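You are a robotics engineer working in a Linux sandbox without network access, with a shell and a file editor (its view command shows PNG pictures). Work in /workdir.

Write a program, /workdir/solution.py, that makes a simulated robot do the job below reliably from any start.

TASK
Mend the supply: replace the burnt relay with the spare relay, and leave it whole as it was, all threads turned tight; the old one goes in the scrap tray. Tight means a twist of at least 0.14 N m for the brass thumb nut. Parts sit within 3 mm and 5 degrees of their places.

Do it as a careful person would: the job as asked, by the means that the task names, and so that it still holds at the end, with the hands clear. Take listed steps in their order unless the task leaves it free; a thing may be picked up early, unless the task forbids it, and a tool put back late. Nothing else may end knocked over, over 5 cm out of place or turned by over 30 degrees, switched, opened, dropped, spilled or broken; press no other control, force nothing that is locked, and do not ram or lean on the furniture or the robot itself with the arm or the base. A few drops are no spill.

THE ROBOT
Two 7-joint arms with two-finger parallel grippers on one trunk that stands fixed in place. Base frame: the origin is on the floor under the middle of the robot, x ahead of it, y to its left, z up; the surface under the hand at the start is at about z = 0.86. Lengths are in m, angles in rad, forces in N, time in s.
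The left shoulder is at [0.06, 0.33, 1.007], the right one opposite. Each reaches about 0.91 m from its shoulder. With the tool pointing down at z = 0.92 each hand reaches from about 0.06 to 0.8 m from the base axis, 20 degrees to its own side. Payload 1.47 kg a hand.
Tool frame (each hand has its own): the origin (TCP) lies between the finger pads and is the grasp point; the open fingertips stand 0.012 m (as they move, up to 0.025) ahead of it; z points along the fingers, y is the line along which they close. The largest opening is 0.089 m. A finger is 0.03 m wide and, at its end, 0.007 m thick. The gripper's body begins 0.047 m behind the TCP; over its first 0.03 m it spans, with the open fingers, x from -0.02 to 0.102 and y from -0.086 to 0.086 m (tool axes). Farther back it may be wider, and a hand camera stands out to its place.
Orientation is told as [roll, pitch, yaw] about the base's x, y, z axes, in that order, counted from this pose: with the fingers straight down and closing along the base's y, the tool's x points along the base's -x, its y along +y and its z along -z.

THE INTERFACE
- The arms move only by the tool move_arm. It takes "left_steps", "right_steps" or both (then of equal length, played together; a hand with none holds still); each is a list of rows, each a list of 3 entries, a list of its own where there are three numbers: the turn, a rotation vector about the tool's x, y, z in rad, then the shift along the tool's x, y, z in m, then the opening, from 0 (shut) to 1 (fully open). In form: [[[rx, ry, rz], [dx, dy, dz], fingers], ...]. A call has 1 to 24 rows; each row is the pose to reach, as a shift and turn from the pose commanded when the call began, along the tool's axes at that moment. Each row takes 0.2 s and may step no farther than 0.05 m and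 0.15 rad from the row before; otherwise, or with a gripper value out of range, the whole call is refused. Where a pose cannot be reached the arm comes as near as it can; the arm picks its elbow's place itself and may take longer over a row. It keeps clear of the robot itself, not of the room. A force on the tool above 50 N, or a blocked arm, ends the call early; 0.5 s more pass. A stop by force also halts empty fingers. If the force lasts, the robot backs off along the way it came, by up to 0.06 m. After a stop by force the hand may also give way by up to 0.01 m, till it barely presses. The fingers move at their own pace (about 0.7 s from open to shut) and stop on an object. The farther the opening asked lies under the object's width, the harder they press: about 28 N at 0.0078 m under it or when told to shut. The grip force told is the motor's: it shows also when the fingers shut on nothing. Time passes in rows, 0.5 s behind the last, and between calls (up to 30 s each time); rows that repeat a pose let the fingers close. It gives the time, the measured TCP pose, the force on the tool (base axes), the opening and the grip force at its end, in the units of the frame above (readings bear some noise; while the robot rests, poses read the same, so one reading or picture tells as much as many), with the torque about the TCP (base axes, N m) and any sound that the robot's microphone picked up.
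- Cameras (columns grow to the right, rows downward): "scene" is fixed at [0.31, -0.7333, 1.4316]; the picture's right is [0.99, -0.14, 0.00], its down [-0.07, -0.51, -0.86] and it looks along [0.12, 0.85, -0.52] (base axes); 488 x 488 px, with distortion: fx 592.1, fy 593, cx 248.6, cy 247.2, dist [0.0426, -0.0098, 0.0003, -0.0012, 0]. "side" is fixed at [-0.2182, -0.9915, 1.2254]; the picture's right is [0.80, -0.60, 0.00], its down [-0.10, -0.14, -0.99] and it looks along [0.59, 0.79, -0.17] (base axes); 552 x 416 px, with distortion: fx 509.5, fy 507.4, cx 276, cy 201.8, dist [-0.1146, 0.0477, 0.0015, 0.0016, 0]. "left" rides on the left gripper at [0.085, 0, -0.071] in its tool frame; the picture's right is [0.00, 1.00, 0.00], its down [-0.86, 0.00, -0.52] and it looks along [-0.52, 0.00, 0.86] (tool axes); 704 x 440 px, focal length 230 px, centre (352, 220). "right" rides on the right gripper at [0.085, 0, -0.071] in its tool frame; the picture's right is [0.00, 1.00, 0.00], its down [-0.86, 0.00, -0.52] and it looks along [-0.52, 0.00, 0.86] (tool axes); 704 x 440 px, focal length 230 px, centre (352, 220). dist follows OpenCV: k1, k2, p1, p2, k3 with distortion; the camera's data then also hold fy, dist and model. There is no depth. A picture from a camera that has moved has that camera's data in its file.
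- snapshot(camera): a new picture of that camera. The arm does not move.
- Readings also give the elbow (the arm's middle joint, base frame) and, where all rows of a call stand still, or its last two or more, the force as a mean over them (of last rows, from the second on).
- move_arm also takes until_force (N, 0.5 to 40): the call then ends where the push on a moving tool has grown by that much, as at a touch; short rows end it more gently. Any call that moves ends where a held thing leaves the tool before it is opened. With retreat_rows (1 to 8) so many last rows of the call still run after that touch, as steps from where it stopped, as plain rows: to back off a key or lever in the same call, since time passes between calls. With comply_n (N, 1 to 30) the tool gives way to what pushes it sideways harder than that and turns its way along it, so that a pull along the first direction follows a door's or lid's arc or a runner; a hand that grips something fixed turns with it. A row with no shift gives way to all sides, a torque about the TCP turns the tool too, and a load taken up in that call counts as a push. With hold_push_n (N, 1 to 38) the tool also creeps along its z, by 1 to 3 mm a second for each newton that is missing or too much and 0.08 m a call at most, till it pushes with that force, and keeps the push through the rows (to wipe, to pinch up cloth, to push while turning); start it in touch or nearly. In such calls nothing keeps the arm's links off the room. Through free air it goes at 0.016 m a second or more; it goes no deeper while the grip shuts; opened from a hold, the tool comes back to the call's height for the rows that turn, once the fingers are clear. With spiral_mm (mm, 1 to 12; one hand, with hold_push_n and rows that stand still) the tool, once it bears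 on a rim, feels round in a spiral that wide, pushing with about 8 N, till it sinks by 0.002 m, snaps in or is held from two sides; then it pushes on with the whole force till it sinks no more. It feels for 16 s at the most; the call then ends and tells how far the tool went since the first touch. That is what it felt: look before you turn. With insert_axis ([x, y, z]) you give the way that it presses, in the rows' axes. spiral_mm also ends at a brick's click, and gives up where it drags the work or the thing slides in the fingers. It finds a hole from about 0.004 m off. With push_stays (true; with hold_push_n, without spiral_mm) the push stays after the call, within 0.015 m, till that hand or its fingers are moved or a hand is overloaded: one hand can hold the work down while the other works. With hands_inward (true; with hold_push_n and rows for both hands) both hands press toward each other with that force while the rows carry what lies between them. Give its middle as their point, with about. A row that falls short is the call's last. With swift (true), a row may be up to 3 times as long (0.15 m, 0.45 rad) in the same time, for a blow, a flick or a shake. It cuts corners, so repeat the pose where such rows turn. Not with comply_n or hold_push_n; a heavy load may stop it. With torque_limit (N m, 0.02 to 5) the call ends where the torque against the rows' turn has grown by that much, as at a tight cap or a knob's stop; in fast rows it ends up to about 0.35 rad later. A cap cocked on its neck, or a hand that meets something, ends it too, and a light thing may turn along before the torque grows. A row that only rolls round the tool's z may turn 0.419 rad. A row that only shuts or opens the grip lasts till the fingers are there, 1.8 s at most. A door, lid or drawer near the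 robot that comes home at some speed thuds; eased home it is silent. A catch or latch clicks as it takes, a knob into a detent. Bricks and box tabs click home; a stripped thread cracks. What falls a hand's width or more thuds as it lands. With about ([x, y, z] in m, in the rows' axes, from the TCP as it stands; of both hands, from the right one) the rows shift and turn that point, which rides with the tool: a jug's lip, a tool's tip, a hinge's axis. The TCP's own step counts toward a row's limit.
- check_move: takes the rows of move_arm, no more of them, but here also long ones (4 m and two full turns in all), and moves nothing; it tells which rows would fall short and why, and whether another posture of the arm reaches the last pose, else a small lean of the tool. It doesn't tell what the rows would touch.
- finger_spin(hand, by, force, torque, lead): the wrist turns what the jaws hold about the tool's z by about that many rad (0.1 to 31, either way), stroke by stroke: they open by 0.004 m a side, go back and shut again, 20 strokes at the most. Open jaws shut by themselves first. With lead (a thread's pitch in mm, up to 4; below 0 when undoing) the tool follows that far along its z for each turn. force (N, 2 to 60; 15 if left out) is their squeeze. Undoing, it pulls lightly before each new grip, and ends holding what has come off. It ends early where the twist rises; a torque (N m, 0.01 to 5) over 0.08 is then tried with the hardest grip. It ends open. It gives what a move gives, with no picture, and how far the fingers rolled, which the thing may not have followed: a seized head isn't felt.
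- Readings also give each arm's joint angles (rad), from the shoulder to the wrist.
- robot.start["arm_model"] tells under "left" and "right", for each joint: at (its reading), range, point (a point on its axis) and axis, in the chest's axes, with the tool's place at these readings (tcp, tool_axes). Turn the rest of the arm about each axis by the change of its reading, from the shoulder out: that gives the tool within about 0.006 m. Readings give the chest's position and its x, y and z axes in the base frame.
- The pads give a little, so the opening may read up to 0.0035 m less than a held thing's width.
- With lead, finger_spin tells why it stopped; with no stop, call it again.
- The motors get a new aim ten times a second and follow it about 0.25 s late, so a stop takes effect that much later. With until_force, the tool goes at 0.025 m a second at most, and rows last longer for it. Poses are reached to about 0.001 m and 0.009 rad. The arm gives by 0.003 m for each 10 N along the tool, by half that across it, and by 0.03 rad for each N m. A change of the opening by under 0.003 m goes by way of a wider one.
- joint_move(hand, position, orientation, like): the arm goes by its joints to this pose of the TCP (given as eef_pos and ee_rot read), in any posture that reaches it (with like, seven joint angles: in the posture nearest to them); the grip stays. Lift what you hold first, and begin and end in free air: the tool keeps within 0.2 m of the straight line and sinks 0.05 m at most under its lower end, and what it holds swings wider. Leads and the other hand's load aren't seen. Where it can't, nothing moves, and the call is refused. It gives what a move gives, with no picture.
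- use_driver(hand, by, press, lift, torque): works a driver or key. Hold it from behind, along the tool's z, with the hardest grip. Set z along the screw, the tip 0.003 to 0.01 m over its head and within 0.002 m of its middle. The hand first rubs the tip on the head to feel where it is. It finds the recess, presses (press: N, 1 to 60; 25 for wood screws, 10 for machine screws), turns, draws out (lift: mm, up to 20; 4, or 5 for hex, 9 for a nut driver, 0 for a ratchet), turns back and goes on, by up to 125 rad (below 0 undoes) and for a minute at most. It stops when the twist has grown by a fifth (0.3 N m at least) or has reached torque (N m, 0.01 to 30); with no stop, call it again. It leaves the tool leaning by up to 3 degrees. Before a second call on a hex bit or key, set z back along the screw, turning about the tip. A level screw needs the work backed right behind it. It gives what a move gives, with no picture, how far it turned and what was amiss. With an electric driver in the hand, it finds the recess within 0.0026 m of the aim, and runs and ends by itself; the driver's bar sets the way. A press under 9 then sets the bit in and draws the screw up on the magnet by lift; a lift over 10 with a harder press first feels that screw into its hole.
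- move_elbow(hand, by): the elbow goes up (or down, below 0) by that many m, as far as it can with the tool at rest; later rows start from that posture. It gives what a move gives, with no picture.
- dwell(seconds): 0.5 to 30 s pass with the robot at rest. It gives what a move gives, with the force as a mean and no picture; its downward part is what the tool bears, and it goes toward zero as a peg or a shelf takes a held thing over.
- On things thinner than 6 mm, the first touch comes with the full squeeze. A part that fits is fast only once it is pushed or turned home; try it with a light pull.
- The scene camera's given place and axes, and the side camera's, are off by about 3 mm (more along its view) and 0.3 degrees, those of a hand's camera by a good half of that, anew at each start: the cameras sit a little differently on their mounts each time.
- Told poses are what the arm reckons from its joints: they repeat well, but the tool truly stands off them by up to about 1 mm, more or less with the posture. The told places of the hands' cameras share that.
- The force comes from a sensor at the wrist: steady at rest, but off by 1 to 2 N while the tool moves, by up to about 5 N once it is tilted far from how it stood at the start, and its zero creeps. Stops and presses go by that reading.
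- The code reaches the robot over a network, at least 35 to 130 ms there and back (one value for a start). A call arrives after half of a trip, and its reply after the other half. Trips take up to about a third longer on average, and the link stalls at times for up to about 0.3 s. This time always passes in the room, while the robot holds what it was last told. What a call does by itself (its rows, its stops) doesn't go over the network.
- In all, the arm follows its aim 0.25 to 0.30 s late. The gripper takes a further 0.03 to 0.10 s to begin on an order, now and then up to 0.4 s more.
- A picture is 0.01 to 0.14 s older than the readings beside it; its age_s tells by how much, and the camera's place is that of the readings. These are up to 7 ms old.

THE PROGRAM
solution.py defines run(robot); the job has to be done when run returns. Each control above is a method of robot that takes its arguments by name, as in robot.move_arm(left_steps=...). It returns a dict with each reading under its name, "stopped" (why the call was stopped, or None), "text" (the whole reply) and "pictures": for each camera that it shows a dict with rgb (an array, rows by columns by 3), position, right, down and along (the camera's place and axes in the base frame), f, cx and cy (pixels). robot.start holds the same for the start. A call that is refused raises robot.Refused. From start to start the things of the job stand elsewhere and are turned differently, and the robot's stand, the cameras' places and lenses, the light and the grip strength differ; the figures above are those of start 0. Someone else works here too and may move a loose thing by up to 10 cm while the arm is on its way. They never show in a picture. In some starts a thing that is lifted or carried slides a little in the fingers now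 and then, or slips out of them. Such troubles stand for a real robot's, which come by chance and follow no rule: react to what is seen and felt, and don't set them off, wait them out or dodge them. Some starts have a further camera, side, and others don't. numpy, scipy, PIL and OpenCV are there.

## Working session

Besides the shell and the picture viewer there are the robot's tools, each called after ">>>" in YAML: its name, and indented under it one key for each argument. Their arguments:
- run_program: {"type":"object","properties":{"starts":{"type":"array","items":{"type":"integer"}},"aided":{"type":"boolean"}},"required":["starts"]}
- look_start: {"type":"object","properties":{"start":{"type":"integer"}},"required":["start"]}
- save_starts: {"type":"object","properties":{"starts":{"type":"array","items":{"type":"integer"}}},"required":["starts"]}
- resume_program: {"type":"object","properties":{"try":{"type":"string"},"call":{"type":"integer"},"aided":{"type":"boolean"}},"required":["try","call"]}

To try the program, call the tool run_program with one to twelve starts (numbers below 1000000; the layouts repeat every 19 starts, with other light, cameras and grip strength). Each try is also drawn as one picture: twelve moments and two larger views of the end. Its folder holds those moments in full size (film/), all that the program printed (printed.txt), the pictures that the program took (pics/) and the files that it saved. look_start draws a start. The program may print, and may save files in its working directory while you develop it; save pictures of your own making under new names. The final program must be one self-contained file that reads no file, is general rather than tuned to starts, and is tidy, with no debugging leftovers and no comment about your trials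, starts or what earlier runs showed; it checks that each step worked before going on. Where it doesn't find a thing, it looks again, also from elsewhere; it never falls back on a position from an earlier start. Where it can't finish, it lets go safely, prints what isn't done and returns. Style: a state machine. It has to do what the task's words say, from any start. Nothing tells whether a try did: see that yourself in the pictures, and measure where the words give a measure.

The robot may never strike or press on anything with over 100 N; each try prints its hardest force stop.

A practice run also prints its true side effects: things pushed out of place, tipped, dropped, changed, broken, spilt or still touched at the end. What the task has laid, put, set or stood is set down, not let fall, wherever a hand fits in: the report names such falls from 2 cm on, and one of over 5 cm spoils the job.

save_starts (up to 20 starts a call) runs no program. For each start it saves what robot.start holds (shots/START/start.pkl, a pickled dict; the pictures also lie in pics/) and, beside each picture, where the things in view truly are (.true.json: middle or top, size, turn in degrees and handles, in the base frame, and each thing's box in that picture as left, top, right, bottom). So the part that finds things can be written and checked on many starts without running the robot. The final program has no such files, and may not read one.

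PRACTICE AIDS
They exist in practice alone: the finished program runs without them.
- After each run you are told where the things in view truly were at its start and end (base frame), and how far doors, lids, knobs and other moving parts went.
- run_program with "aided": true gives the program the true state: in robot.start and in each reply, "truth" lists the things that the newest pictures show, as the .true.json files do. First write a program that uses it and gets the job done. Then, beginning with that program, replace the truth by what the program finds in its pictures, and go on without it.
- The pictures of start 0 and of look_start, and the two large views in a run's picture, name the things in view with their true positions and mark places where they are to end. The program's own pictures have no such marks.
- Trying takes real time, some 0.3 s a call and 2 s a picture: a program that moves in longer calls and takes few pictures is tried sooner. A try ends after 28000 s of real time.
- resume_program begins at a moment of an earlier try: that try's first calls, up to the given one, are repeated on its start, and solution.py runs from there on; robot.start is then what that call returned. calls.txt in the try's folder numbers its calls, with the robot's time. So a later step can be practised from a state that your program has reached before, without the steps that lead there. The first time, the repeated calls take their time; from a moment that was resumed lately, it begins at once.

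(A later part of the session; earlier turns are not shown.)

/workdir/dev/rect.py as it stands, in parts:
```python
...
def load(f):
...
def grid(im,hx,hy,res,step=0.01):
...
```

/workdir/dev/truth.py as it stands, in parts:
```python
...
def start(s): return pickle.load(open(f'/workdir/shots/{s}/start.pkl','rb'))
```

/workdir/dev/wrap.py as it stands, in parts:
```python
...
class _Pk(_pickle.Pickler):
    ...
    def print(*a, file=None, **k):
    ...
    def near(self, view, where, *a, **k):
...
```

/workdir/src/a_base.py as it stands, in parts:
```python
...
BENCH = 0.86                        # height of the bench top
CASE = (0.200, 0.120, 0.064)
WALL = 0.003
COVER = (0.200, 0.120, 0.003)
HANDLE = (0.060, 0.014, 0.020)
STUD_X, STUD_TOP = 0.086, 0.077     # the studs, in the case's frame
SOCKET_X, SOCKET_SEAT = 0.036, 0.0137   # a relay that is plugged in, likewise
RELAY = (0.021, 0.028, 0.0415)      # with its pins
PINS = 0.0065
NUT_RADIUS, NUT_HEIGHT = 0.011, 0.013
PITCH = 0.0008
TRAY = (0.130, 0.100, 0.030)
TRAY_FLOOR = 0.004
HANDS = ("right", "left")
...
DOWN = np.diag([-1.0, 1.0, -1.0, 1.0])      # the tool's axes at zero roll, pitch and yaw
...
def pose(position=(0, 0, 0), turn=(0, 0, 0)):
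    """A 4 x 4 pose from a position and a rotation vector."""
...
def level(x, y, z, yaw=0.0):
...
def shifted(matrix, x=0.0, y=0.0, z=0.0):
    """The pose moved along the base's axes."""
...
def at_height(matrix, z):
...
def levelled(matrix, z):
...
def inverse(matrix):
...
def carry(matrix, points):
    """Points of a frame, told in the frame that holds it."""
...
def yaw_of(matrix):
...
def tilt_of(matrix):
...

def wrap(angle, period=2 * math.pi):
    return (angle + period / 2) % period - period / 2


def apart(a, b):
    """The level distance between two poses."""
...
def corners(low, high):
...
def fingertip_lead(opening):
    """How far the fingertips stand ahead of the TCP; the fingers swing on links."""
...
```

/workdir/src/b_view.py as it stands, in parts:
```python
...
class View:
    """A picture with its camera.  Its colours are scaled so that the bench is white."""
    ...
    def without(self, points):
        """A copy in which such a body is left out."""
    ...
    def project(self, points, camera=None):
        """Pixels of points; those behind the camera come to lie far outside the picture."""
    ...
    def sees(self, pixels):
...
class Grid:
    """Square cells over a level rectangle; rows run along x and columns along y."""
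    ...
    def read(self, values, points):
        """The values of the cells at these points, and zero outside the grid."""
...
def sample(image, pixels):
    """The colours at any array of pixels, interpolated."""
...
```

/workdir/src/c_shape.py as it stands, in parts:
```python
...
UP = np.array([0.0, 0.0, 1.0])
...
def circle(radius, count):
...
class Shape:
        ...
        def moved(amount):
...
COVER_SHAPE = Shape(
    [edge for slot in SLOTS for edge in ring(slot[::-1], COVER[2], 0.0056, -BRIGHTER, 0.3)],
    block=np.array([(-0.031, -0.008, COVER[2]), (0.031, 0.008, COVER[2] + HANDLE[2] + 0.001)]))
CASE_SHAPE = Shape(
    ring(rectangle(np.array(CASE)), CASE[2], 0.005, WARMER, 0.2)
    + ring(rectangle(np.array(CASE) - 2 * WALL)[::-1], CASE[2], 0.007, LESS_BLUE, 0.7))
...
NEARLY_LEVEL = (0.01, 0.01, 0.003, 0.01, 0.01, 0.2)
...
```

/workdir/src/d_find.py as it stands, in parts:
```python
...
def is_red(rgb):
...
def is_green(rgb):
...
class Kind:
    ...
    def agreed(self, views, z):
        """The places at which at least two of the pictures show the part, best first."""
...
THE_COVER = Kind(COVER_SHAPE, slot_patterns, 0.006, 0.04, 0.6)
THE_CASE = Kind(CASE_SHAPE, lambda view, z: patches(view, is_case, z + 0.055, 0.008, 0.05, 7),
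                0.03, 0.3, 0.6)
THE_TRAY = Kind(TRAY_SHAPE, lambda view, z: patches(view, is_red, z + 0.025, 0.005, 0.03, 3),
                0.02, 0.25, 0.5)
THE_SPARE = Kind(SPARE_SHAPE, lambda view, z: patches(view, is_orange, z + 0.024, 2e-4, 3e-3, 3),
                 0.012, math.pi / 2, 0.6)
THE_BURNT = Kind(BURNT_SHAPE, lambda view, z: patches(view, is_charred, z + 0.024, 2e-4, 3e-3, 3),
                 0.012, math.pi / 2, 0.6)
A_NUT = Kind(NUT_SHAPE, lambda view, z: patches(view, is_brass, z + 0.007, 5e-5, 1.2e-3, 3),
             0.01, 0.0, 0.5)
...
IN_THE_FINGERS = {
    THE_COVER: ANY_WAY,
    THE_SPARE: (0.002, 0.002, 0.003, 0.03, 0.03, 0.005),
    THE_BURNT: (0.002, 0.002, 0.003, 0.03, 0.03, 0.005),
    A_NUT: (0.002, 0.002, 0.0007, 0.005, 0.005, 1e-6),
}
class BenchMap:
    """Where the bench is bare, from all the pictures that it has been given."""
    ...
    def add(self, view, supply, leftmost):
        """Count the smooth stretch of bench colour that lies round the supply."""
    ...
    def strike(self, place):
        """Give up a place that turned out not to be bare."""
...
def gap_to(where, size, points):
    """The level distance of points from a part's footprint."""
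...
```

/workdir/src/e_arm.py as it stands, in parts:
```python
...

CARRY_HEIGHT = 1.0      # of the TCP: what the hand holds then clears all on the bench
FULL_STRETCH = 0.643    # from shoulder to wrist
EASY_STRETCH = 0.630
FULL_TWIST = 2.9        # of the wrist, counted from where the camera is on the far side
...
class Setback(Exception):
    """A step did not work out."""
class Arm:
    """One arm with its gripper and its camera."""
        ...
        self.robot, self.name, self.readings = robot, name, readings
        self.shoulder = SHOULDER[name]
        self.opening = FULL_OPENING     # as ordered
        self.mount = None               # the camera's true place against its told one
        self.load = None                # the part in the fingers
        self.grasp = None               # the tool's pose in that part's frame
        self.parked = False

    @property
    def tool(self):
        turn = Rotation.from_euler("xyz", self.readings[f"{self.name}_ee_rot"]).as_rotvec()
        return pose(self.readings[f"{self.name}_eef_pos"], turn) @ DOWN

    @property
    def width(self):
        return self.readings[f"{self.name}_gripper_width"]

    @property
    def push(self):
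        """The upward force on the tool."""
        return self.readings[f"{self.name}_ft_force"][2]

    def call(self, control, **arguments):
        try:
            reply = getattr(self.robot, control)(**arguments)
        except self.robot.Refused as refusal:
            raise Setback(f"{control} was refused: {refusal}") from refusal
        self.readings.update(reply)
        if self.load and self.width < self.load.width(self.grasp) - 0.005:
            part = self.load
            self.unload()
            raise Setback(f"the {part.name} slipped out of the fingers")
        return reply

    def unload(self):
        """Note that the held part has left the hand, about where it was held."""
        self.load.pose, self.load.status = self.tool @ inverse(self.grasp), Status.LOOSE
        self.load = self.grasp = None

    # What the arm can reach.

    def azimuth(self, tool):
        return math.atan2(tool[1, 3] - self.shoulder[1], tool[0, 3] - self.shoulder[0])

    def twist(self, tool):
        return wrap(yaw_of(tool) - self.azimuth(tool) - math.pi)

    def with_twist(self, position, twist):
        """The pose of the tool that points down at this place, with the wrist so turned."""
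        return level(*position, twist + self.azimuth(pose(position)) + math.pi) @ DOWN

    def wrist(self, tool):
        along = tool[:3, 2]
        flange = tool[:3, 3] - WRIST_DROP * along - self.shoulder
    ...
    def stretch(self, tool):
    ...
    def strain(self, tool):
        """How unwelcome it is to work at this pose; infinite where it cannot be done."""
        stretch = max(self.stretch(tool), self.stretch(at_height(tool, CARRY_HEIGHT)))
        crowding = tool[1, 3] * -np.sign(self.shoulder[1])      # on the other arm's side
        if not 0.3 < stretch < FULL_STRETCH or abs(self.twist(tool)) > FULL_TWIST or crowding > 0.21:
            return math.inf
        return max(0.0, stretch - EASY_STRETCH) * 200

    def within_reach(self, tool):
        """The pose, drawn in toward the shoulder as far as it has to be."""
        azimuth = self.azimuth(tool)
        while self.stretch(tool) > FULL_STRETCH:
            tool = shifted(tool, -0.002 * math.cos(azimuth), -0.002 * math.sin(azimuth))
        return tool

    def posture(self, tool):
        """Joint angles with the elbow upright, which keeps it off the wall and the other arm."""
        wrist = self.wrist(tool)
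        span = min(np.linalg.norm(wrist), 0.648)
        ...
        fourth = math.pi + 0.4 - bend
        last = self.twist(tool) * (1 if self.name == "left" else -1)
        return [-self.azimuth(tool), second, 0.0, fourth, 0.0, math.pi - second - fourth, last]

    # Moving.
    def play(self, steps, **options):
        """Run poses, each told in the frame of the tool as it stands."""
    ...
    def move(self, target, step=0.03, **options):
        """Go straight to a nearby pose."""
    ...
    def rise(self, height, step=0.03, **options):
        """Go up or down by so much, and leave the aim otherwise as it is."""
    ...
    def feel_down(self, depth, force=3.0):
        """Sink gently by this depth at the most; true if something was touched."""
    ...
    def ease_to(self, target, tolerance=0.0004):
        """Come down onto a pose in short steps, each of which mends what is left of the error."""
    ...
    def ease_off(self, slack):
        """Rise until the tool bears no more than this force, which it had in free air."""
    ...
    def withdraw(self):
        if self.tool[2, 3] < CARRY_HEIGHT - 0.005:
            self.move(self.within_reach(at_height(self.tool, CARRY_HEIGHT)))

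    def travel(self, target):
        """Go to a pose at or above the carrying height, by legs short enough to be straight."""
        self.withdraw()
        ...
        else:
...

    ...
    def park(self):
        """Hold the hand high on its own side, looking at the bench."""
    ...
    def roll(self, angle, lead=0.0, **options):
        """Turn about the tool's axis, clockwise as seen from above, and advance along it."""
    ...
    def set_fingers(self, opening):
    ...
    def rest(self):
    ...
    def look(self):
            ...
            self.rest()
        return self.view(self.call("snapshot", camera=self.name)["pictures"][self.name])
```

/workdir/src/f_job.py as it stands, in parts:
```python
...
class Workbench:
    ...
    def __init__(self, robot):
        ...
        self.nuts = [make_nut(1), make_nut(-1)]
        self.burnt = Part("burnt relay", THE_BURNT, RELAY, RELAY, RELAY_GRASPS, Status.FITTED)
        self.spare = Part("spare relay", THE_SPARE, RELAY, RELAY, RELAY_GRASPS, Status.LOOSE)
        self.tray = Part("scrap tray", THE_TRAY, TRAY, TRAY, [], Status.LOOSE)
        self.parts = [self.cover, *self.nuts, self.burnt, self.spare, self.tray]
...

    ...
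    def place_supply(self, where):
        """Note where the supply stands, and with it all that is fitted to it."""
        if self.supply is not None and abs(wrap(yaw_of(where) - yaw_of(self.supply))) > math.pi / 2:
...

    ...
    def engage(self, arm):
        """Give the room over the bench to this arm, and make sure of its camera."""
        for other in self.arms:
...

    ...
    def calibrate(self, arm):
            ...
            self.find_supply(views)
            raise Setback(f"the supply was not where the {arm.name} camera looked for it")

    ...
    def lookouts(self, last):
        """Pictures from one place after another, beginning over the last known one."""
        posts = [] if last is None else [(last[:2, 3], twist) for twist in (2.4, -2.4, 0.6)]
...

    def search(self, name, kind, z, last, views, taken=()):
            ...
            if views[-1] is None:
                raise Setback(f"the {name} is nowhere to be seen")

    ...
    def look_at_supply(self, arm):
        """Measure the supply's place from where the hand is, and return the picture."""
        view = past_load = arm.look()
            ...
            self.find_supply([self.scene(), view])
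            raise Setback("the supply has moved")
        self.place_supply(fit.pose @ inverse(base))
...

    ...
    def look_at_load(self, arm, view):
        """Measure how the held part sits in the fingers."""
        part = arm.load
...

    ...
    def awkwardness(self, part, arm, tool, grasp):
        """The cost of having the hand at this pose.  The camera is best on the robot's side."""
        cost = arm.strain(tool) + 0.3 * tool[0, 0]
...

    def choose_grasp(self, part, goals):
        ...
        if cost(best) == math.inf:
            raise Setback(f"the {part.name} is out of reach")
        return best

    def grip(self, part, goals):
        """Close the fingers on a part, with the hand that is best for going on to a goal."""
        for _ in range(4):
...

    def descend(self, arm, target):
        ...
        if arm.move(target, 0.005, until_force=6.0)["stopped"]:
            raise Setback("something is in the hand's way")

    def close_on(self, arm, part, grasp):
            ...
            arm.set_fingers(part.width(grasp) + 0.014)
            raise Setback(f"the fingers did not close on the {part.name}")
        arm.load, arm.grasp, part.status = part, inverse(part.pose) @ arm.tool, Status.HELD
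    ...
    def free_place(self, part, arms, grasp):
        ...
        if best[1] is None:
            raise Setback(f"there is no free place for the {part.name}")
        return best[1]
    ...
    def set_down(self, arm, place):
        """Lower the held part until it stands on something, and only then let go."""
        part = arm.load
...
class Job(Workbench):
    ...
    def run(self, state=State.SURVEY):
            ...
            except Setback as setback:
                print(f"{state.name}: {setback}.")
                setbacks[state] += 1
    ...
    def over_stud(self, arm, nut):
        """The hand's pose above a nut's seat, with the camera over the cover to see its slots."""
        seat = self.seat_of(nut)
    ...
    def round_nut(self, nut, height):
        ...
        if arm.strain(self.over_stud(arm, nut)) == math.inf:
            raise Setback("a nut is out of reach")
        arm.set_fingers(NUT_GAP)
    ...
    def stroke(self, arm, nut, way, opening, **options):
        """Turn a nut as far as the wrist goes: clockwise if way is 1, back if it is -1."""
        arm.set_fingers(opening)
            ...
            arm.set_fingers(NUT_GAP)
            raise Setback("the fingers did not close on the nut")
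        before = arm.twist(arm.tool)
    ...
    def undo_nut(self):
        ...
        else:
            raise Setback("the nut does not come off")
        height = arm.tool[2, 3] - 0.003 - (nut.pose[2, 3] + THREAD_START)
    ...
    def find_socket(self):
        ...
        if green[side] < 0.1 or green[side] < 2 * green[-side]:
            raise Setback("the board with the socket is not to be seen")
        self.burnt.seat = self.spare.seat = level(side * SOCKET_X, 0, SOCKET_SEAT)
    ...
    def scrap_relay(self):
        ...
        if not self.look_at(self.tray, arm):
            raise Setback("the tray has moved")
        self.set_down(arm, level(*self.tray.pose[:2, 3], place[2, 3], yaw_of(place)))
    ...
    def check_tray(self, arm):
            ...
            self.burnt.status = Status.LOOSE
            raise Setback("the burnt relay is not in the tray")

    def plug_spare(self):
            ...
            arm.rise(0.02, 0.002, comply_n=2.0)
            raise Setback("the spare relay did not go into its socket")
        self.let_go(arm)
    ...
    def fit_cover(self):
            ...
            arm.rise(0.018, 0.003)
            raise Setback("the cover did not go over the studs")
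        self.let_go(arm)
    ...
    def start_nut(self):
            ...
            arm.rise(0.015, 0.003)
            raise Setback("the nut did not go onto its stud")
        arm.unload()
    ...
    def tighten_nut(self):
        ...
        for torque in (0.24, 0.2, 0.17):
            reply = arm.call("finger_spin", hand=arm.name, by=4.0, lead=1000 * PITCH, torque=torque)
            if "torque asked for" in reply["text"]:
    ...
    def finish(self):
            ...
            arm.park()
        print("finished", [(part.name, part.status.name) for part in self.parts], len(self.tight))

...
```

View /workdir/v/a.png

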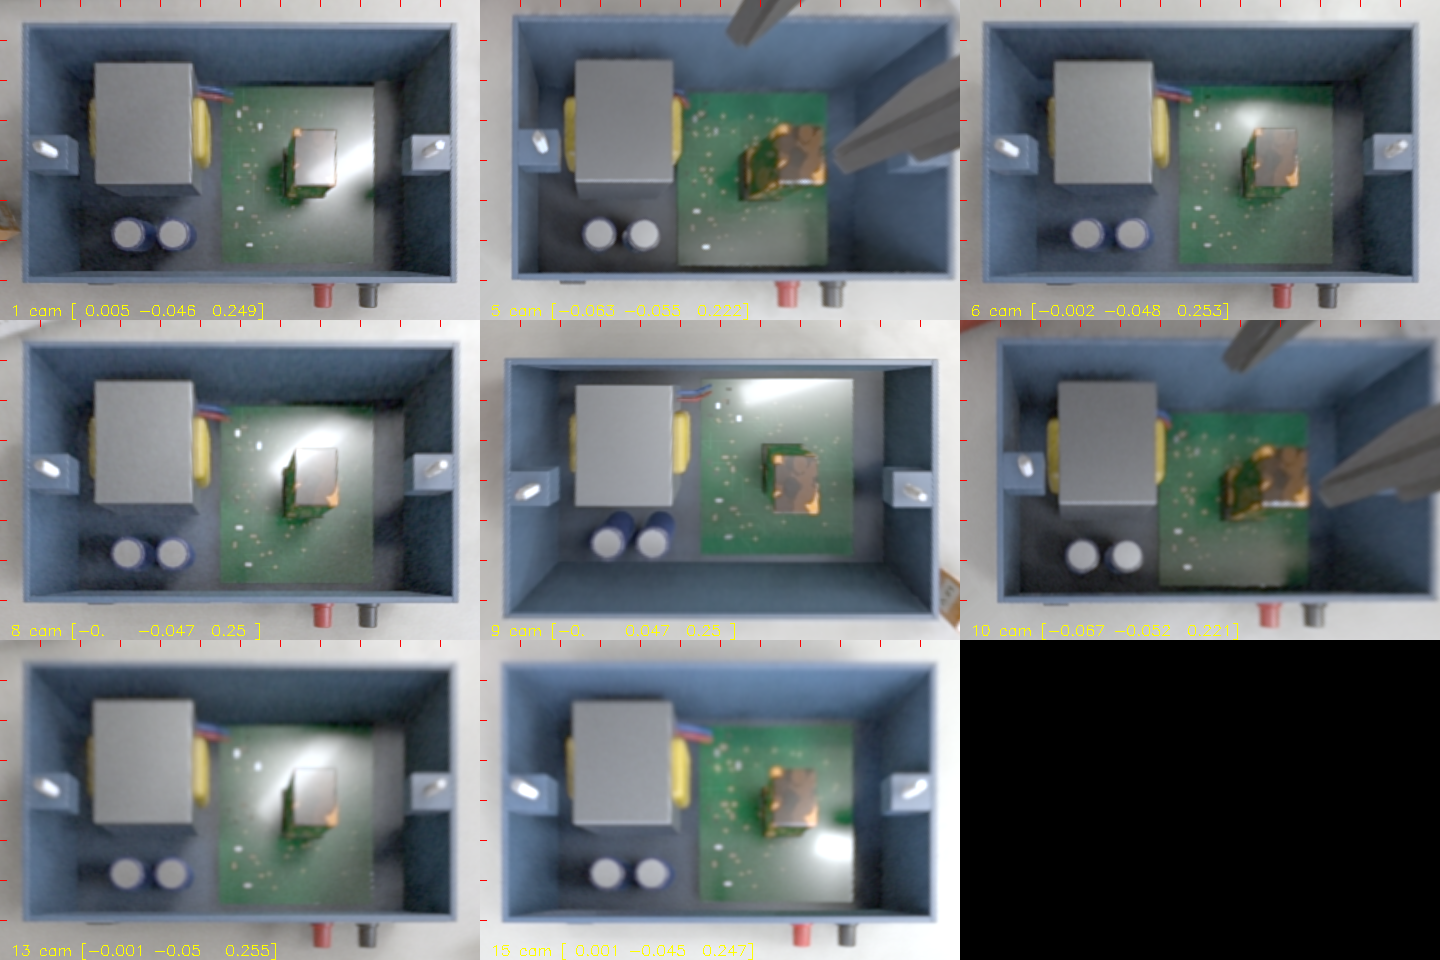

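```bash
cd /workdir; mkdir -p old; cp -r src old/src_019; cp dev/wrap.py old/wrap_019.py; rm src/f_job.py
python3 - <<'E'
p='src/e_arm.py'; s=open(p).read()
s=s.replace('''CARRY_HEIGHT = 1.0      # of the TCP: what the hand holds then clears all on the bench
''','''HOVER = 0.985           # the height of the TCP at which an empty hand clears all on the bench
''')
s=s.replace('''    def call(self, control, **arguments):
        try:
            reply = getattr(self.robot, control)(**arguments)
        except self.robot.Refused as refusal:
            raise Setback(f"{control} was refused: {refusal}") from refusal
        self.readings.update(reply)
        if self.load and self.width < self.load.width(self.grasp) - 0.005:
            part = self.load
            self.unload()
            raise Setback(f"the {part.name} slipped out of the fingers")
        return reply

    def unload(self):
        """Note that the held part has left the hand, about where it was held."""
        self.load.pose, self.load.status = self.tool @ inverse(self.grasp), Status.LOOSE
        self.load = self.grasp = None
''','''    @property
    def twisting(self):
        """The twist on the tool, counter-clockwise as seen from above."""
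        return self.readings[f"{self.name}_moment"][2]

    @property
    def held(self):
        """The pose of the part in the fingers."""
        return self.tool @ inverse(self.grasp)

    @property
    def cruise(self):
        """The height at which the hand clears all on the bench with what it holds."""
        return HOVER + (0.015 if self.load and self.load.size[2] > 0.03 else 0.0)

    def call(self, control, **arguments):
        try:
            reply = getattr(self.robot, control)(**arguments)
        except self.robot.Refused as refusal:
            raise Setback(f"{control} was refused: {refusal}") from refusal
        self.readings.update(reply)
        if self.load and self.width < self.load.width(self.grasp) - 0.005:
            part = self.unload(Status.LOST)
            self.rest()
            self.set_fingers(0.035)
            raise Setback(f"the {part.name} slipped out of the fingers")
        return reply

    def take(self, part, where):
        self.load, self.grasp, part.status = part, inverse(where) @ self.tool, Status.HELD

    def unload(self, status):
        """Note that the held part leaves the hand where it is now, and return it."""
        part = self.load
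        part.pose, part.status = self.held, status
        self.load = self.grasp = None
        return part
''')
s=s.replace("self.stretch(at_height(tool, CARRY_HEIGHT)))","self.stretch(at_height(tool, HOVER)))")
s=s.replace("if not 0.3 < stretch < FULL_STRETCH or abs(self.twist(tool)) > FULL_TWIST or crowding > 0.21:",
"if not 0.25 < stretch < FULL_STRETCH or abs(self.twist(tool)) > FULL_TWIST or crowding > 0.21:")
s=s.replace('''        last = self.twist(tool) * (1 if self.name == "left" else -1)
        return [-self.azimuth(tool), second, 0.0, fourth, 0.0, math.pi - second - fourth, last]
''','''        azimuth = self.azimuth(tool)
        sixth = math.pi - second - fourth + math.asin(tool[:2, 2] @ heading(azimuth))
        last = self.twist(tool) * (1 if self.name == "left" else -1)
        return [-azimuth, second, 0.0, fourth, 0.0, sixth, last]
''')
s=s.replace('''        azimuth = self.azimuth(tool)
        while self.stretch(tool) > FULL_STRETCH:
            tool = shifted(tool, -0.002 * math.cos(azimuth), -0.002 * math.sin(azimuth))
''','''        while self.stretch(tool) > FULL_STRETCH:
            tool = shifted(tool, *-0.002 * heading(self.azimuth(tool)))
''')
s=s.replace('''        if self.tool[2, 3] < CARRY_HEIGHT - 0.005:
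            self.move(self.within_reach(at_height(self.tool, CARRY_HEIGHT)))
''','''        if self.tool[2, 3] < self.cruise - 0.004:
            self.move(self.within_reach(at_height(self.tool, self.cruise)))

    def hover(self, target):
        """Go to the place over a pose, or as near to it as the arm reaches."""
        self.travel(self.within_reach(at_height(target, self.cruise)))
''')
s=s.replace("Go to a pose at or above the carrying height, by legs short enough to be straight.","Go to a pose at or above the cruising height, by legs short enough to be straight.")
open(p,'w').write(s)
p='src/a_base.py'; s=open(p).read()
s=s.replace('''def wrap(angle''','''def heading(angle):
    return np.array([math.cos(angle), math.sin(angle)])


def wrap(angle''')
s=s.replace("SOCKET_X, SOCKET_SEAT = 0.036, 0.0137   # a relay that is plugged in, likewise","SOCKET = (0.036, 0.0, 0.0137)       # a relay that is plugged in, likewise")
open(p,'w').write(s)
E
cat > src/f_parts.py <<'E'

# ---------------------------------------------------------------------- parts

class Status(Enum):
    FITTED = auto()     # at its place in the supply
    HELD = auto()
    LOOSE = auto()      # lying at a known place
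    LOST = auto()       # fallen or moved, and not yet found again
    SCRAPPED = auto()


def block(size, x=0.0, y=0.0, z=0.0):
    """The low and the high corner of a box that stands at this place."""
    half = np.array([size[0] / 2, size[1] / 2, 0.0])
    return np.array([-half, half + (0, 0, size[2])]) + (x, y, z)


def open_box(size, wall, floor):
    length, width, height = size
    return ([block((length, width, floor))]
            + [block((wall, width, height), x=side * (length - wall) / 2) for side in (-1, 1)]
            + [block((length, wall, height), y=side * (width - wall) / 2) for side in (-1, 1)])


# What the hand has to keep clear of in and on the case.
CASE_BLOCKS = (
    open_box(CASE, WALL, 0.007)
    + [block((0.022, 0.018, CASE[2]), side * 0.088) for side in (-1, 1)]            # lugs
    + [block((0.005, 0.005, STUD_TOP), side * STUD_X) for side in (-1, 1)]
    + [block((0.04, CASE[1] + 0.028, 0.04), side * 0.05)[:, :] * (1, 1, 1) for side in ()]
    + [block((0.04, 0.014, 0.04), side * 0.05, -side * 0.067) for side in (-1, 1)]  # terminals
    + [block((0.062, 0.060, 0.050), -0.047, 0.018),                                 # transformer
       block((0.042, 0.020, 0.042), -0.044, -0.037),                                # capacitors
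       block((0.025, 0.032, SOCKET[2] + PINS), SOCKET[0])])

PAD_WIDTH = 0.030
FINGER_ROOM = 0.014     # how much wider than a part the fingers open


def hand_points(opening):
    """Points all over the low parts of the gripper and its camera, in the tool's frame."""
    tip = fingertip_lead(opening)
    finger = [(x, opening / 2 + share * (0.007 + max(0.0, 0.25 * back - 0.002)), tip - back)
              for x in np.linspace(-0.5, 0.5, 5) * PAD_WIDTH for share in (0, 1)
              for back in np.arange(0, 0.07, 0.006)]
    body = [(x, y, -0.047) for x in (-0.02, 0.0, 0.02) for y in np.arange(0, 0.076, 0.0125)]
    body += [(x, y, -0.047) for x in np.arange(0.042, 0.103, 0.015) for y in (0.0, 0.015, 0.03)]
    wrist = [(0.045 * x, 0.045 * abs(y), z) for x, y in circle(1, 8) for z in (-0.1, -0.15, -0.2)]
    half = np.array(finger + body + wrist)
    return np.vstack([half, half * (1, -1, 1)])


def grasps_from_above(height, count, leans=(0.0,)):
    """Tool poses all round an upright part, pitched about the middle of the pads."""
    pads = pose((0, 0, 0.012))
    return [level(0, 0, height, 2 * math.pi * k / count) @ DOWN
            @ pads @ pose(turn=(0, lean, 0)) @ inverse(pads)
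            for lean in leans for k in range(count)]


LEANS = (0.0, -0.2, 0.2, -0.35, 0.35, -0.5, 0.5)


class Part:
    """A thing to be handled.  seat is its place in the supply's frame, where it has one."""

    def __init__(self, name, kind, blocks, status, seat=None):
        self.name, self.kind, self.blocks, self.status, self.seat = name, kind, blocks, status, seat
        self.size = np.ptp(np.vstack(blocks), axis=0)
        self.pose = None
        self.just_found = False

    @property
    def centre(self):
        return carry(self.pose, self.kind.shape.centre)

    @property
    def quarters(self):
        """By how many quarter turns it is tipped over."""
        return round(2 * math.acos(np.clip(self.pose[2, 2], -1, 1)) / math.pi)

    @property
    def bottom(self):
        return self.kind.shape.bottom(self.pose)

    def width(self, grasp):
        """Between the pads; the last block is the one that is gripped."""
        return np.ptp(self.blocks[-1], axis=0)[np.argmax(np.abs(grasp[:2, 1]))]

    def pinch(self, closing, lean):
        """A grasp on the part as it lies, with the lower corner of the pads just off the ground."""
        along = closing * closing[2] - UP
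        along /= np.linalg.norm(along)
        tool = pose(turn=Rotation.from_matrix(
            np.column_stack([np.cross(closing, along), closing, along])).as_rotvec())
        tool = tool @ pose(turn=(0, lean, 0))
        across = tool[:3, 0] * (1 if tool[2, 0] >= 0 else -1)
        corner = self.centre - np.append(across[:2], 0) * PAD_WIDTH * max(0.0, 0.5 - abs(lean) / 1.6)
        corner[2] = max(corner[2] - 0.012, self.bottom + 0.002 + 0.02 * abs(closing[2]))
        tool[:3, 3] = corner + across * PAD_WIDTH / 2 - tool[:3, 2] * fingertip_lead(0.022)
        return inverse(self.pose) @ tool

    def grasps(self):
        """The tool's poses in the part's frame by which it may be taken as it lies."""
        if self.quarters == 0:
            return self.UPRIGHT_GRASPS
        closings = [self.pose[:3, :2] @ way for way in circle(1, self.SIDES)]
        return [self.pinch(closing, lean)
                for closing in closings if abs(closing[2]) < 0.6 for lean in LEANS]


class Cover(Part):
    SIDES = 4
    UPRIGHT_GRASPS = grasps_from_above(0.030, 2, LEANS[:5])

    def __init__(self):
        super().__init__("cover", THE_COVER, [block(COVER), block(HANDLE, z=COVER[2])],
                         Status.FITTED, level(0, 0, CASE[2]))


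class Relay(Part):
    SIDES = 4
    UPRIGHT_GRASPS = grasps_from_above(0.047, 4, LEANS)

    def __init__(self, name, kind, status):
        super().__init__(name, kind, [block(RELAY)], status, level(*SOCKET))


class Nut(Part):
    SIDES = 8
    UPRIGHT_GRASPS = grasps_from_above(0.0275, 16) + grasps_from_above(0.029, 8, LEANS[3:5])

    def __init__(self, side):
        super().__init__("nut", A_NUT, [block((2 * NUT_RADIUS, 2 * NUT_RADIUS, NUT_HEIGHT))],
                         Status.FITTED, level(side * STUD_X, 0, CASE[2] + COVER[2]))
        self.rise = 0.0         # how far up its stud it is
        self.tight = True
E
sed -i '/for side in ()\]/d' src/f_parts.py
cat > src/g_bench.py <<'E'


# -------------------------------------------------------------- the workbench

TIPPING_LEAN = 1.05     # of the hand that takes a part in order to turn it up


class Workbench:
    """What is where, and the looking and handling that all steps of the job share."""

    def __init__(self, robot):
        readings = dict(robot.start)
        self.arms = [Arm(robot, name, readings) for name in HANDS]
        self.active = self.arms[0]
        self.map = BenchMap()
        self.supply = None
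        self.cover = Cover()
        self.nuts = [Nut(1), Nut(-1)]
        self.burnt = Relay("burnt relay", THE_BURNT, Status.FITTED)
        self.spare = Relay("spare relay", THE_SPARE, Status.LOOSE)
        self.tray = Part("scrap tray", THE_TRAY, open_box(TRAY, 0.005, TRAY_FLOOR), Status.LOOSE)
        self.parts = [self.cover, *self.nuts, self.burnt, self.spare, self.tray]
        self.cover_place = None         # kept free for the cover

    @property
    def closed(self):
        return self.cover.status is Status.FITTED

    def place_supply(self, where):
        """Note where the supply stands, and with it all that is fitted to it."""
        if self.supply is not None and abs(wrap(yaw_of(where) - yaw_of(self.supply))) > math.pi / 2:
            where = where @ level(0, 0, 0, math.pi)
        self.supply = where
        for part in self.parts:
            if part.status is Status.FITTED:
                part.pose = self.seat_of(part)

    def seat_of(self, part):
        return levelled(self.supply @ part.seat, BENCH + part.seat[2, 3])

    def holder(self, part):
        return next((arm for arm in self.arms if arm.load is part), None)

    def others(self, part):
        """The other parts that lie about."""
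        return [other for other in self.parts if other is not part and other.pose is not None
                and other.status in (Status.LOOSE, Status.FITTED)]

    # Choosing a hand.

    def engage(self, arm):
        """Give the room over the bench to this arm, and make sure of its camera."""
        self.clear_for(arm)
        if arm.mount is None and self.supply is not None:
            self.calibrate(arm)
        return arm

    def clear_for(self, arm):
        for other in self.arms:
            if other is not arm:
                other.park()
        self.active = arm

    def nearest_arm(self, place):
        """The arm that best holds its hand over a point."""
        def shortfall(arm):
            tool = arm.with_twist((*place[:2], HOVER), 0.0)
            return min(arm.strain(tool), 50 + 100 * arm.stretch(tool)) + self.arms.index(arm)
        return min(self.arms, key=shortfall)

    def calibrate(self, arm):
        shape, base = (COVER_SHAPE, self.cover.seat) if self.closed else (CASE_SHAPE, np.eye(4))
        views = self.looks_round(arm, self.supply[:2, 3], (-2.3, -0.8, 0.8, 2.3), (1.05, 1.01) * 2)
        for view in views:
            self.add_to_map(view)
        arm.mount = calibrate(shape, views, self.supply @ base)
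        if arm.mount is None:
            self.find_supply(views)
            raise Setback(f"the supply was not where the {arm.name} camera looked for it")

    # Looking.

    def scene(self):
        return View(self.arms[0].call("snapshot", camera="scene")["pictures"]["scene"])

    def looks_round(self, arm, place, twists, heights):
        """Pictures of a place from several sides."""
        arm.set_fingers(0.035)
        views = []
        for twist, height in zip(sorted(twists, reverse=bool(arm.twist(arm.tool) > 0)), heights):
            arm.travel(arm.within_reach(arm.with_twist((*place[:2], height), twist)))
            views.append(arm.look())
        return views

    def add_to_map(self, view):
        tray = self.tray.pose[1, 3] if self.tray.pose is not None else -1.0
        self.map.add(view, self.supply, max(tray + 0.06, self.supply[1, 3] + 0.14))

    def lookouts(self, last):
        """Pictures from one place after another, beginning over the last known one."""
        posts = [] if last is None else [(last[:2, 3], twist) for twist in (2.4, 1.2, -1.2)]
        posts += [((0.50, y), twist) for y in (-0.3, -0.05, 0.2) for twist in (2.6, -1.2)]
        for (x, y), twist in posts:
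            arm = self.active if self.active.load else self.nearest_arm((x, y))
            self.clear_for(arm)
            post = arm.with_twist((min(x, 0.66), np.clip(y, -0.5, 0.3), 1.1), twist)
            arm.travel(arm.within_reach(post))
            yield arm.look()

    def search(self, name, kind, z, last, views):
        """Find a thing that stands upright in these pictures, or else in new ones."""
        views, more = list(views), self.lookouts(last)
        while True:
            places = kind.agreed(views[-5:], z)
            if places:
                return places[0] if last is None else min(places, key=lambda p: apart(p, last))
            views.append(next(more, None))
            if views[-1] is None:
                raise Setback(f"the {name} is nowhere to be seen")

    def find_supply(self, views):
        kind, z = (THE_COVER, BENCH + CASE[2]) if self.closed else (THE_CASE, BENCH)
        self.place_supply(levelled(self.search("supply", kind, z, self.supply, views), BENCH))

    def find_standing(self, part, views):
        part.pose = self.search(part.name, part.kind, BENCH, part.pose, views)

    def locate(self, part):
        """Find a part wherever it has come to lie, and which way up."""
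        tried = [other.centre for other in self.others(part) if other.kind is part.kind]
        views = [self.scene()]
        for view in self.lookouts(part.pose):
            views.append(view)
            for spot in sorted(part.kind.spots(views[-4:]), key=lambda p: math.dist(p, part.centre))[:3]:
                if all(math.dist(spot, other) > 0.02 for other in tried):
                    tried.append(spot)
                    arm = self.engage(self.nearest_arm(spot))
                    closer = self.looks_round(arm, spot, (-1.3, 1.3, 2.8), [HOVER + 0.02] * 3)
                    fit = part.kind.lying_at(closer, spot)
                    if fit:
                        return fit.pose
        raise Setback(f"the {part.name} is nowhere to be seen")

    def past_load(self, arm, view):
        """The picture without what the held part hides."""
        if not arm.load:
            return view
        low, high = block(arm.load.size + 0.004, z=-0.002)
        return view.without(carry(arm.held, corners(low, high)))

    def look_at_supply(self, arm):
        """Measure the supply's place from where the hand is, and return the picture."""
        view = arm.look()
        kind, base = (THE_COVER, self.cover.seat) if self.closed else (THE_CASE, np.eye(4))
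        fit = kind.near(self.past_load(arm, view), self.supply @ base, 0.014, 0.08, NEARLY_LEVEL)
        if not fit or fit.doubt > 0.0006:
            self.find_supply([self.scene(), view])
            raise Setback("the supply has moved")
        self.place_supply(fit.pose @ inverse(base))
        return view

    def look_at(self, part, arm):
        """Measure a part's place from where the hand is.  It is lost if it is not there."""
        if part.status is Status.FITTED:
            self.look_at_supply(arm)
            return
        view = self.past_load(arm, arm.look())
        fit = part.kind.near(view, part.pose, 0.015, 0.3)
        if fit:
            part.pose = fit.pose
        elif part is self.tray:
            self.find_standing(part, [self.scene(), view])
            raise Setback("the tray has moved")
        elif not part.just_found:
            part.status = Status.LOST
            raise Setback(f"the {part.name} is not where it was")

    def look_at_load(self, arm, view):
        """Measure how the held part sits in the fingers."""
        kind = arm.load.kind
        fit = kind.near(view, arm.held, 0.004, 0.0, IN_THE_FINGERS[kind])
        if fit:
            arm.take(arm.load, fit.pose)

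    # Planning.

    def clearance(self, part, tool, width):
        """How near the open hand comes to anything else; a gap under it counts sixfold."""
        points = carry(tool, hand_points(width + FINGER_ROOM))
        things = [(other.pose, other.blocks) for other in self.others(part)]
        things.append((levelled(self.supply, BENCH), CASE_BLOCKS))
        least = 6 * (points[:, 2].min() - BENCH)
        for where, blocks in things:
            local = carry(inverse(where), points)[:, None]
            low, high = np.moveaxis(np.array(blocks), 1, 0)
            outside = np.maximum(low - local, local - high) * (1, 1, 6)
            gaps = np.linalg.norm(np.maximum(outside, 0), axis=2) + np.minimum(outside.max(2), 0)
            least = min(least, gaps.min())
        return least

    def awkwardness(self, part, arm, tool, grasp):
        """The cost of having the hand at this pose.  The camera is best on the robot's side."""
        cost = arm.strain(tool) + 0.3 * tool[0, 0] + 5 * tilt_of(tool)
        if cost < math.inf and part.status is not Status.FITTED:
            gap = self.clearance(part, tool, part.width(grasp))
            cost += 400 * max(0.0, 0.012 - gap) + 5000 * max(0.0, 0.002 - gap)
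        return cost

    def onward(self, part, arm, grasp, goals):
        """The best of the goals for a part that is held so, and the cost of going there."""
        here = arm.twist(part.pose @ grasp if arm.load is not part else arm.tool)

        def cost(goal):
            tool = goal @ grasp
            if tilt_of(tool) > (0.6 if part is self.burnt else 0.1):
                return math.inf
            return arm.strain(tool) + 0.3 * tool[0, 0] + 0.15 * abs(arm.twist(tool) - here)
        best = min(goals, key=cost)
        return best, cost(best)

    def choose_grasp(self, part, goals):
        def cost(choice):
            arm, grasp = choice
            narrow = part.width(grasp) < part.width(DOWN)
            return (self.awkwardness(part, arm, part.pose @ grasp, grasp) + 0.5 * narrow
                    + min(self.onward(part, arm, grasp, goals)[1], 5.0) + self.arms.index(arm))
        best = min(((arm, grasp) for grasp in part.grasps() for arm in self.arms), key=cost)
        if cost(best) == math.inf:
            raise Setback(f"the {part.name} is out of reach")
        return best

    def tipping(self, part, arm, lying):
        """The grasp by which a part that lies so is given a quarter turn, and where it ends."""
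        outward = level(0, 0, 0, arm.azimuth(pose(carry(lying, part.kind.shape.centre))))
        trial = copy.copy(part)
        trial.pose = lying
        closing = max((lying[:3, :2] @ way for way in circle(1, part.SIDES)),
                      key=lambda way: -way @ outward[:3, 1])
        grasp = trial.pinch(closing, TIPPING_LEAN)
        middle = pose(trial.centre)
        turned = middle @ pose(turn=-closing * math.pi / 2) @ inverse(middle) @ lying
        return grasp, shifted(turned, z=BENCH - part.kind.shape.bottom(turned))

    def free_place(self, part, arm, grasp, next_arm):
        """The handiest bare place for a part that one arm holds so and that the next will take.

        A part that is tipped over is laid with its top toward the arm that will turn it up.
        """
        room, cells = self.map.room(), self.map.grid.points[::4, ::4].reshape(-1, 2)
        big = part is self.cover
        margin, gap = (0.012, 0.02) if big else (0.025, 0.045)
        keep_off = [(other.pose, other.size, 0.045) for other in self.others(part)
                    if other.status is Status.LOOSE]
        keep_off.append((self.supply, (CASE[0], CASE[1] + 0.03), gap))
        if not big and self.closed and self.spare.status is not Status.FITTED:
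            keep_off.append((self.cover_place, COVER, 0.05))
        footprint = Grid(-part.size[:2] / 2, part.size[:2] / 2 + 1e-6, part.size[0] / 10).points
        footprint = np.column_stack([footprint.reshape(-1, 2), np.zeros(footprint[..., 0].size)])
        spins = 8 if part.quarters == 0 else part.SIDES
        lies = [part.kind.shape.lie(part.quarters, 2 * math.pi * k / spins) for k in range(spins)]
        twist = arm.twist(part.pose @ grasp)

        def remoteness(cell):
            return 4 * math.dist(cell, part.centre[:2]) + 20 * max(0.0, cell[0] - self.supply[0, 3])

        best = (math.inf, None)
        for cell in sorted(cells[self.map.grid.read(room, cells) > margin], key=remoteness):
            if remoteness(cell) - 0.3 > best[0]:
                break
            for lie in lies:
                place = level(*cell, BENCH, next_arm.azimuth(level(*cell, 0))) @ lie
                tool, points = place @ grasp, carry(place, footprint)
                leeway = min([self.map.grid.read(room, points).min() - margin]
                             + [gap_to(where, size, points).min() - gap for where, size, gap in keep_off])
                cost = remoteness(cell) + 30 * max(0.0, 0.025 - leeway) + 0.15 * abs(arm.twist(tool) - twist)
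                cost += next_arm.strain(next_arm.with_twist(tool[:3, 3], 0.0))
                if leeway < -0.01 or cost - 0.3 > best[0]:
                    continue
                cost += self.awkwardness(part, arm, tool, grasp) + 1000 * max(0.0, -leeway)
                if part.quarters:
                    pinch, turned = self.tipping(part, next_arm, place)
                    cost += sum(self.awkwardness(part, next_arm, end @ pinch, pinch) for end in (place,))
                    cost += 30 * abs(math.dist(cell, next_arm.shoulder[:2]) - 0.56)
                if cost < best[0]:
                    best = (cost, place)
        if best[1] is None:
            raise Setback(f"there is no free place for the {part.name}")
        return best[1]

    # Taking and putting.

    def descend(self, arm, target):
        if apart(arm.tool, target) > 0.004:
            arm.move(at_height(target, arm.tool[2, 3]))
        if arm.move(target, 0.005, until_force=6.0)["stopped"]:
            raise Setback("something is in the hand's way")

    def over_case(self, arm, tool):
        """Hover with the hand turned as it is at this pose, where the camera sees all the case."""
        arm.travel(arm.within_reach(level(*self.supply[:2, 3], HOVER + 0.025, yaw_of(tool)) @ DOWN))

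    def grip(self, part, goals):
        """Close the fingers on a part, with the hand that is best for going on to a goal."""
        arm, grasp = self.choose_grasp(part, goals)
        self.engage(arm).set_fingers(part.width(grasp) + FINGER_ROOM)
        before = part.pose
        if part is self.burnt and part.status is Status.FITTED:
            self.over_case(arm, part.pose @ grasp)
        else:
            arm.hover(part.pose @ grasp)
        self.look_at(part, arm)
        if part.status is Status.LOOSE and (part.pose @ grasp)[2, 3] < HOVER - 0.07:
            self.descend(arm, shifted(part.pose @ grasp, z=0.05))
            self.look_at(part, arm)
        if self.awkwardness(part, arm, part.pose @ grasp, grasp) == math.inf:
            raise Setback(f"the {part.name} has moved by {apart(part.pose, before):.3f} m")
        self.close_on(arm, part, grasp)
        return arm

    def close_on(self, arm, part, grasp):
        target, part.just_found = part.pose @ grasp, False
        try:
            self.descend(arm, shifted(target, z=0.005))
            arm.ease_to(target, 0.0007)
            arm.set_fingers(0.0)
            if not -0.004 < arm.width - part.width(grasp) < 0.002:
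                arm.set_fingers(part.width(grasp) + FINGER_ROOM)
                raise Setback(f"the fingers did not close on the {part.name}")
        except Setback:
            if part.status is Status.LOOSE:
                part.status = Status.LOST
            raise
        arm.take(part, part.pose)

    def fetch(self, part, goals):
        """Get a part into a hand, and return that with a goal that it reaches.

        If it reaches none, the part is put aside to be taken anew, and there is no hand.
        """
        arm = self.holder(part) or self.grip(part, goals)
        goal, cost = self.onward(part, arm, arm.grasp, goals)
        if cost < math.inf:
            return arm, goal
        self.put_aside(arm, self.nearest_arm(goals[0][:2, 3]))
        return None, None

    def put_aside(self, arm, next_arm):
        part = arm.load
        part.pose = arm.held
        self.set_down(arm, self.free_place(part, arm, arm.grasp, next_arm))
        self.look_at(part, arm)

    def set_down(self, arm, place):
        """Lower the held part until it stands on something, and only then let go."""
        part = arm.load
        arm.hover(place @ arm.grasp)
        if part is self.cover:
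            self.look_at_load(arm, arm.look())
        self.land(arm, place)

    def land(self, arm, place):
        part, tool = arm.load, place @ arm.grasp
        ground = part.kind.shape.bottom(place)
        fingers = carry(tool, hand_points(arm.width))[:, 2].min()
        tool = shifted(tool, z=max(0.0, ground - fingers))
        if apart(arm.tool, tool) > 0.004:
            arm.move(at_height(tool, arm.tool[2, 3]))
        touched = arm.move(shifted(tool, z=0.008), 0.005, until_force=5.0)["stopped"]
        if not (touched or arm.feel_down(0.014)) or arm.tool[2, 3] - tool[2, 3] > 0.015:
            self.map.strike(place)
            raise Setback(f"the {part.name} found no footing")
        self.let_go(arm, Status.LOOSE)
        part.pose = shifted(place, *(part.pose - place)[:2, 3])

    def let_go(self, arm, status):
        opening = arm.width + FINGER_ROOM
        arm.unload(status)
        arm.set_fingers(opening)
        arm.withdraw()
E
cat > src/h_job.py <<'E'


# -------------------------------------------------------------------- the job

END_TWIST = 2.6             # of the wrist, at either end of a stroke at a nut
NUT_GAP = 0.034             # the opening with which the fingers pass round a nut
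THREAD_START = 0.005        # how high a nut sits over its seat before its thread takes
TIGHT = 0.14                # N m
HALF_TURN = level(0, 0, 0, math.pi)


class State(Enum):
    SURVEY = auto()
    RECOVER = auto()
    UNDO_NUT = auto()
    PARK_NUT = auto()
    LIFT_COVER = auto()
    PARK_COVER = auto()
    FIND_SOCKET = auto()
    PULL_RELAY = auto()
    SCRAP_RELAY = auto()
    TURN_UP = auto()
    PLUG_SPARE = auto()
    FIT_COVER = auto()
    START_NUT = auto()
    TIGHTEN_NUT = auto()
    INSPECT = auto()
    DONE = auto()


class Job(Workbench):
    """The state machine.  Each state is a method that works on one part.

    The next state follows from what is known of the parts, so that the job goes on
    from the right step when one of them has slipped or has been moved.
    """

    MOST_VISITS = 14        # to one state

    def __init__(self, robot):
        super().__init__(robot)
        self.first_views = [arm.view(robot.start["pictures"][arm.name]) for arm in self.arms]
        self.first_views.append(View(robot.start["pictures"]["scene"]))
        self.socket_found = self.inspected = False

    def run(self):
        visits = Counter()
        while True:
            state, part = self.next_state()
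            visits[state] += 1
            if state is State.DONE or visits[state] > self.MOST_VISITS:
                break
            try:
                getattr(self, state.name.lower())(part)
            except Setback as setback:
                print(f"{state.name}: {setback}.")
        self.finish()

    def next_state(self):
        """The state to enter, and the part that it works on."""
        if self.cover_place is None:
            return State.SURVEY, None
        for part in self.parts:
            if part.status is Status.LOST:
                return State.RECOVER, part
        nuts = sorted(self.nuts, key=lambda nut: (
            nut.status is not Status.HELD, self.nearest_arm(self.seat_of(nut)[:2, 3]) is not self.active))
        if self.spare.status is not Status.FITTED:
            return self.opening_state(nuts)
        return self.closing_state(nuts)

    def opening_state(self, nuts):
        for nut in nuts:
            if self.in_the_way(nut):
                return State.PARK_NUT, nut
        for nut in nuts:
            if nut.status is Status.FITTED:
                return State.UNDO_NUT, nut
        if self.closed:
            return State.LIFT_COVER, self.cover
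        if self.in_the_way(self.cover):
            return State.PARK_COVER, self.cover
        if not self.socket_found:
            return State.FIND_SOCKET, None
        if self.burnt.status is Status.FITTED:
            return State.PULL_RELAY, self.burnt
        if self.burnt.status is not Status.SCRAPPED:
            return State.SCRAP_RELAY, self.burnt
        return (State.TURN_UP if self.turner(self.spare) else State.PLUG_SPARE), self.spare

    def closing_state(self, nuts):
        if not self.closed:
            return State.FIT_COVER, self.cover
        for nut in nuts:
            if nut.status is Status.FITTED and not nut.tight:
                return State.TIGHTEN_NUT, nut
        for nut in nuts:
            if nut.status is not Status.FITTED:
                return (State.TURN_UP if self.turner(nut) else State.START_NUT), nut
        if self.burnt.status is not Status.SCRAPPED:
            return State.SCRAP_RELAY, self.burnt
        return (State.DONE if self.inspected else State.INSPECT), None

    def in_the_way(self, part):
        """Whether a part that has been taken off is still to be put aside."""
        if part.status is not Status.LOOSE:
            return part.status is Status.HELD
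        points = carry(part.pose, part.kind.shape.edges.point)
        return part.bottom > BENCH + 0.012 or gap_to(self.supply, CASE, points).min() < 0.005

    def turner(self, part):
        """The arm that can turn up a part from where it lies, if there is one."""
        if part.status is not Status.LOOSE or part.quarters == 0 or part.bottom > BENCH + 0.002:
            return None
        for arm in self.arms:
            grasp, turned = self.tipping(part, arm, part.pose)
            tool = part.pose @ grasp
            if (turned[2, 2] - part.pose[2, 2] > 0.9 and abs(arm.twist(tool)) < 0.45
                    and abs(math.dist(tool[:2, 3], arm.shoulder[:2]) - 0.55) < 0.1
                    and self.clearance(part, tool, part.width(grasp)) > 0.008):
                return arm
        return None

    # The states.

    def survey(self, _):
        views = self.first_views
        self.find_supply(views)
        for part in (self.tray, self.spare):
            self.find_standing(part, views)
        for view in views:
            self.add_to_map(view)
        arm, grasp = self.choose_grasp(self.cover, [self.cover.pose])
        self.look_at_supply(self.engage(arm))
        self.cover_place = self.free_place(self.cover, arm, grasp, arm)

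    def recover(self, part):
        """Find a lost part, and see whether it has fallen onto its seat or into the tray."""
        part.pose, part.status, part.just_found = self.locate(part), Status.LOOSE, True

    def undo_nut(self, nut):
        arm = self.round_nut(nut)
        nut.tight = False
        for _ in range(16):
            slack = arm.push
            self.stroke(arm, nut, -1, 0.0)
            if nut.rise > 0.9 * THREAD_START:
                arm.rise(0.003)
                if slack - arm.push < 2.0:
                    break
                arm.rise(-0.003)
            self.wind_back(arm, -1)
        else:
            raise Setback("the nut does not come off")
        arm.take(nut, level(*arm.tool[:2, 3], nut.pose[2, 3] + THREAD_START + 0.003, yaw_of(arm.tool)))
        arm.rise(0.012, 0.003)

    def park_nut(self, nut):
        arm = self.holder(nut) or self.grip(nut, [nut.pose])
        self.put_aside(arm, self.nearest_arm(self.seat_of(nut)[:2, 3]))

    def lift_cover(self, cover):
        arm = self.grip(cover, [self.cover_place, self.cover_place @ HALF_TURN])
        arm.rise(0.018, 0.003)

    def park_cover(self, cover):
        arm = self.holder(cover) or self.grip(cover, [self.cover_place, self.cover_place @ HALF_TURN])
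        self.put_aside(arm, arm)

    def find_socket(self, _):
        """Turn the supply's frame so that x points to the green board, which has the socket."""
        arm = self.engage(self.nearest_arm(self.supply[:2, 3]))
        above = min((self.supply @ level(0, 0, 0.18, side * math.pi / 2) @ DOWN for side in (-1, 1)),
                    key=lambda tool: tool[0, 0] + 9 * (abs(arm.twist(tool)) > FULL_TWIST))
        arm.travel(arm.within_reach(above @ pose((-0.04, 0, 0))))
        view = self.look_at_supply(arm)
        board = Grid((0.012, -0.03), (0.07, 0.04), 0.003).points.reshape(-1, 2)
        green = []
        for side in (1, -1):
            points = np.column_stack([board * side, np.full(len(board), 0.007)])
            green.append(is_green(sample(view.rgb, view.project(carry(self.supply, points)))).mean())
        if max(green) < 0.05 + 2 * min(green):
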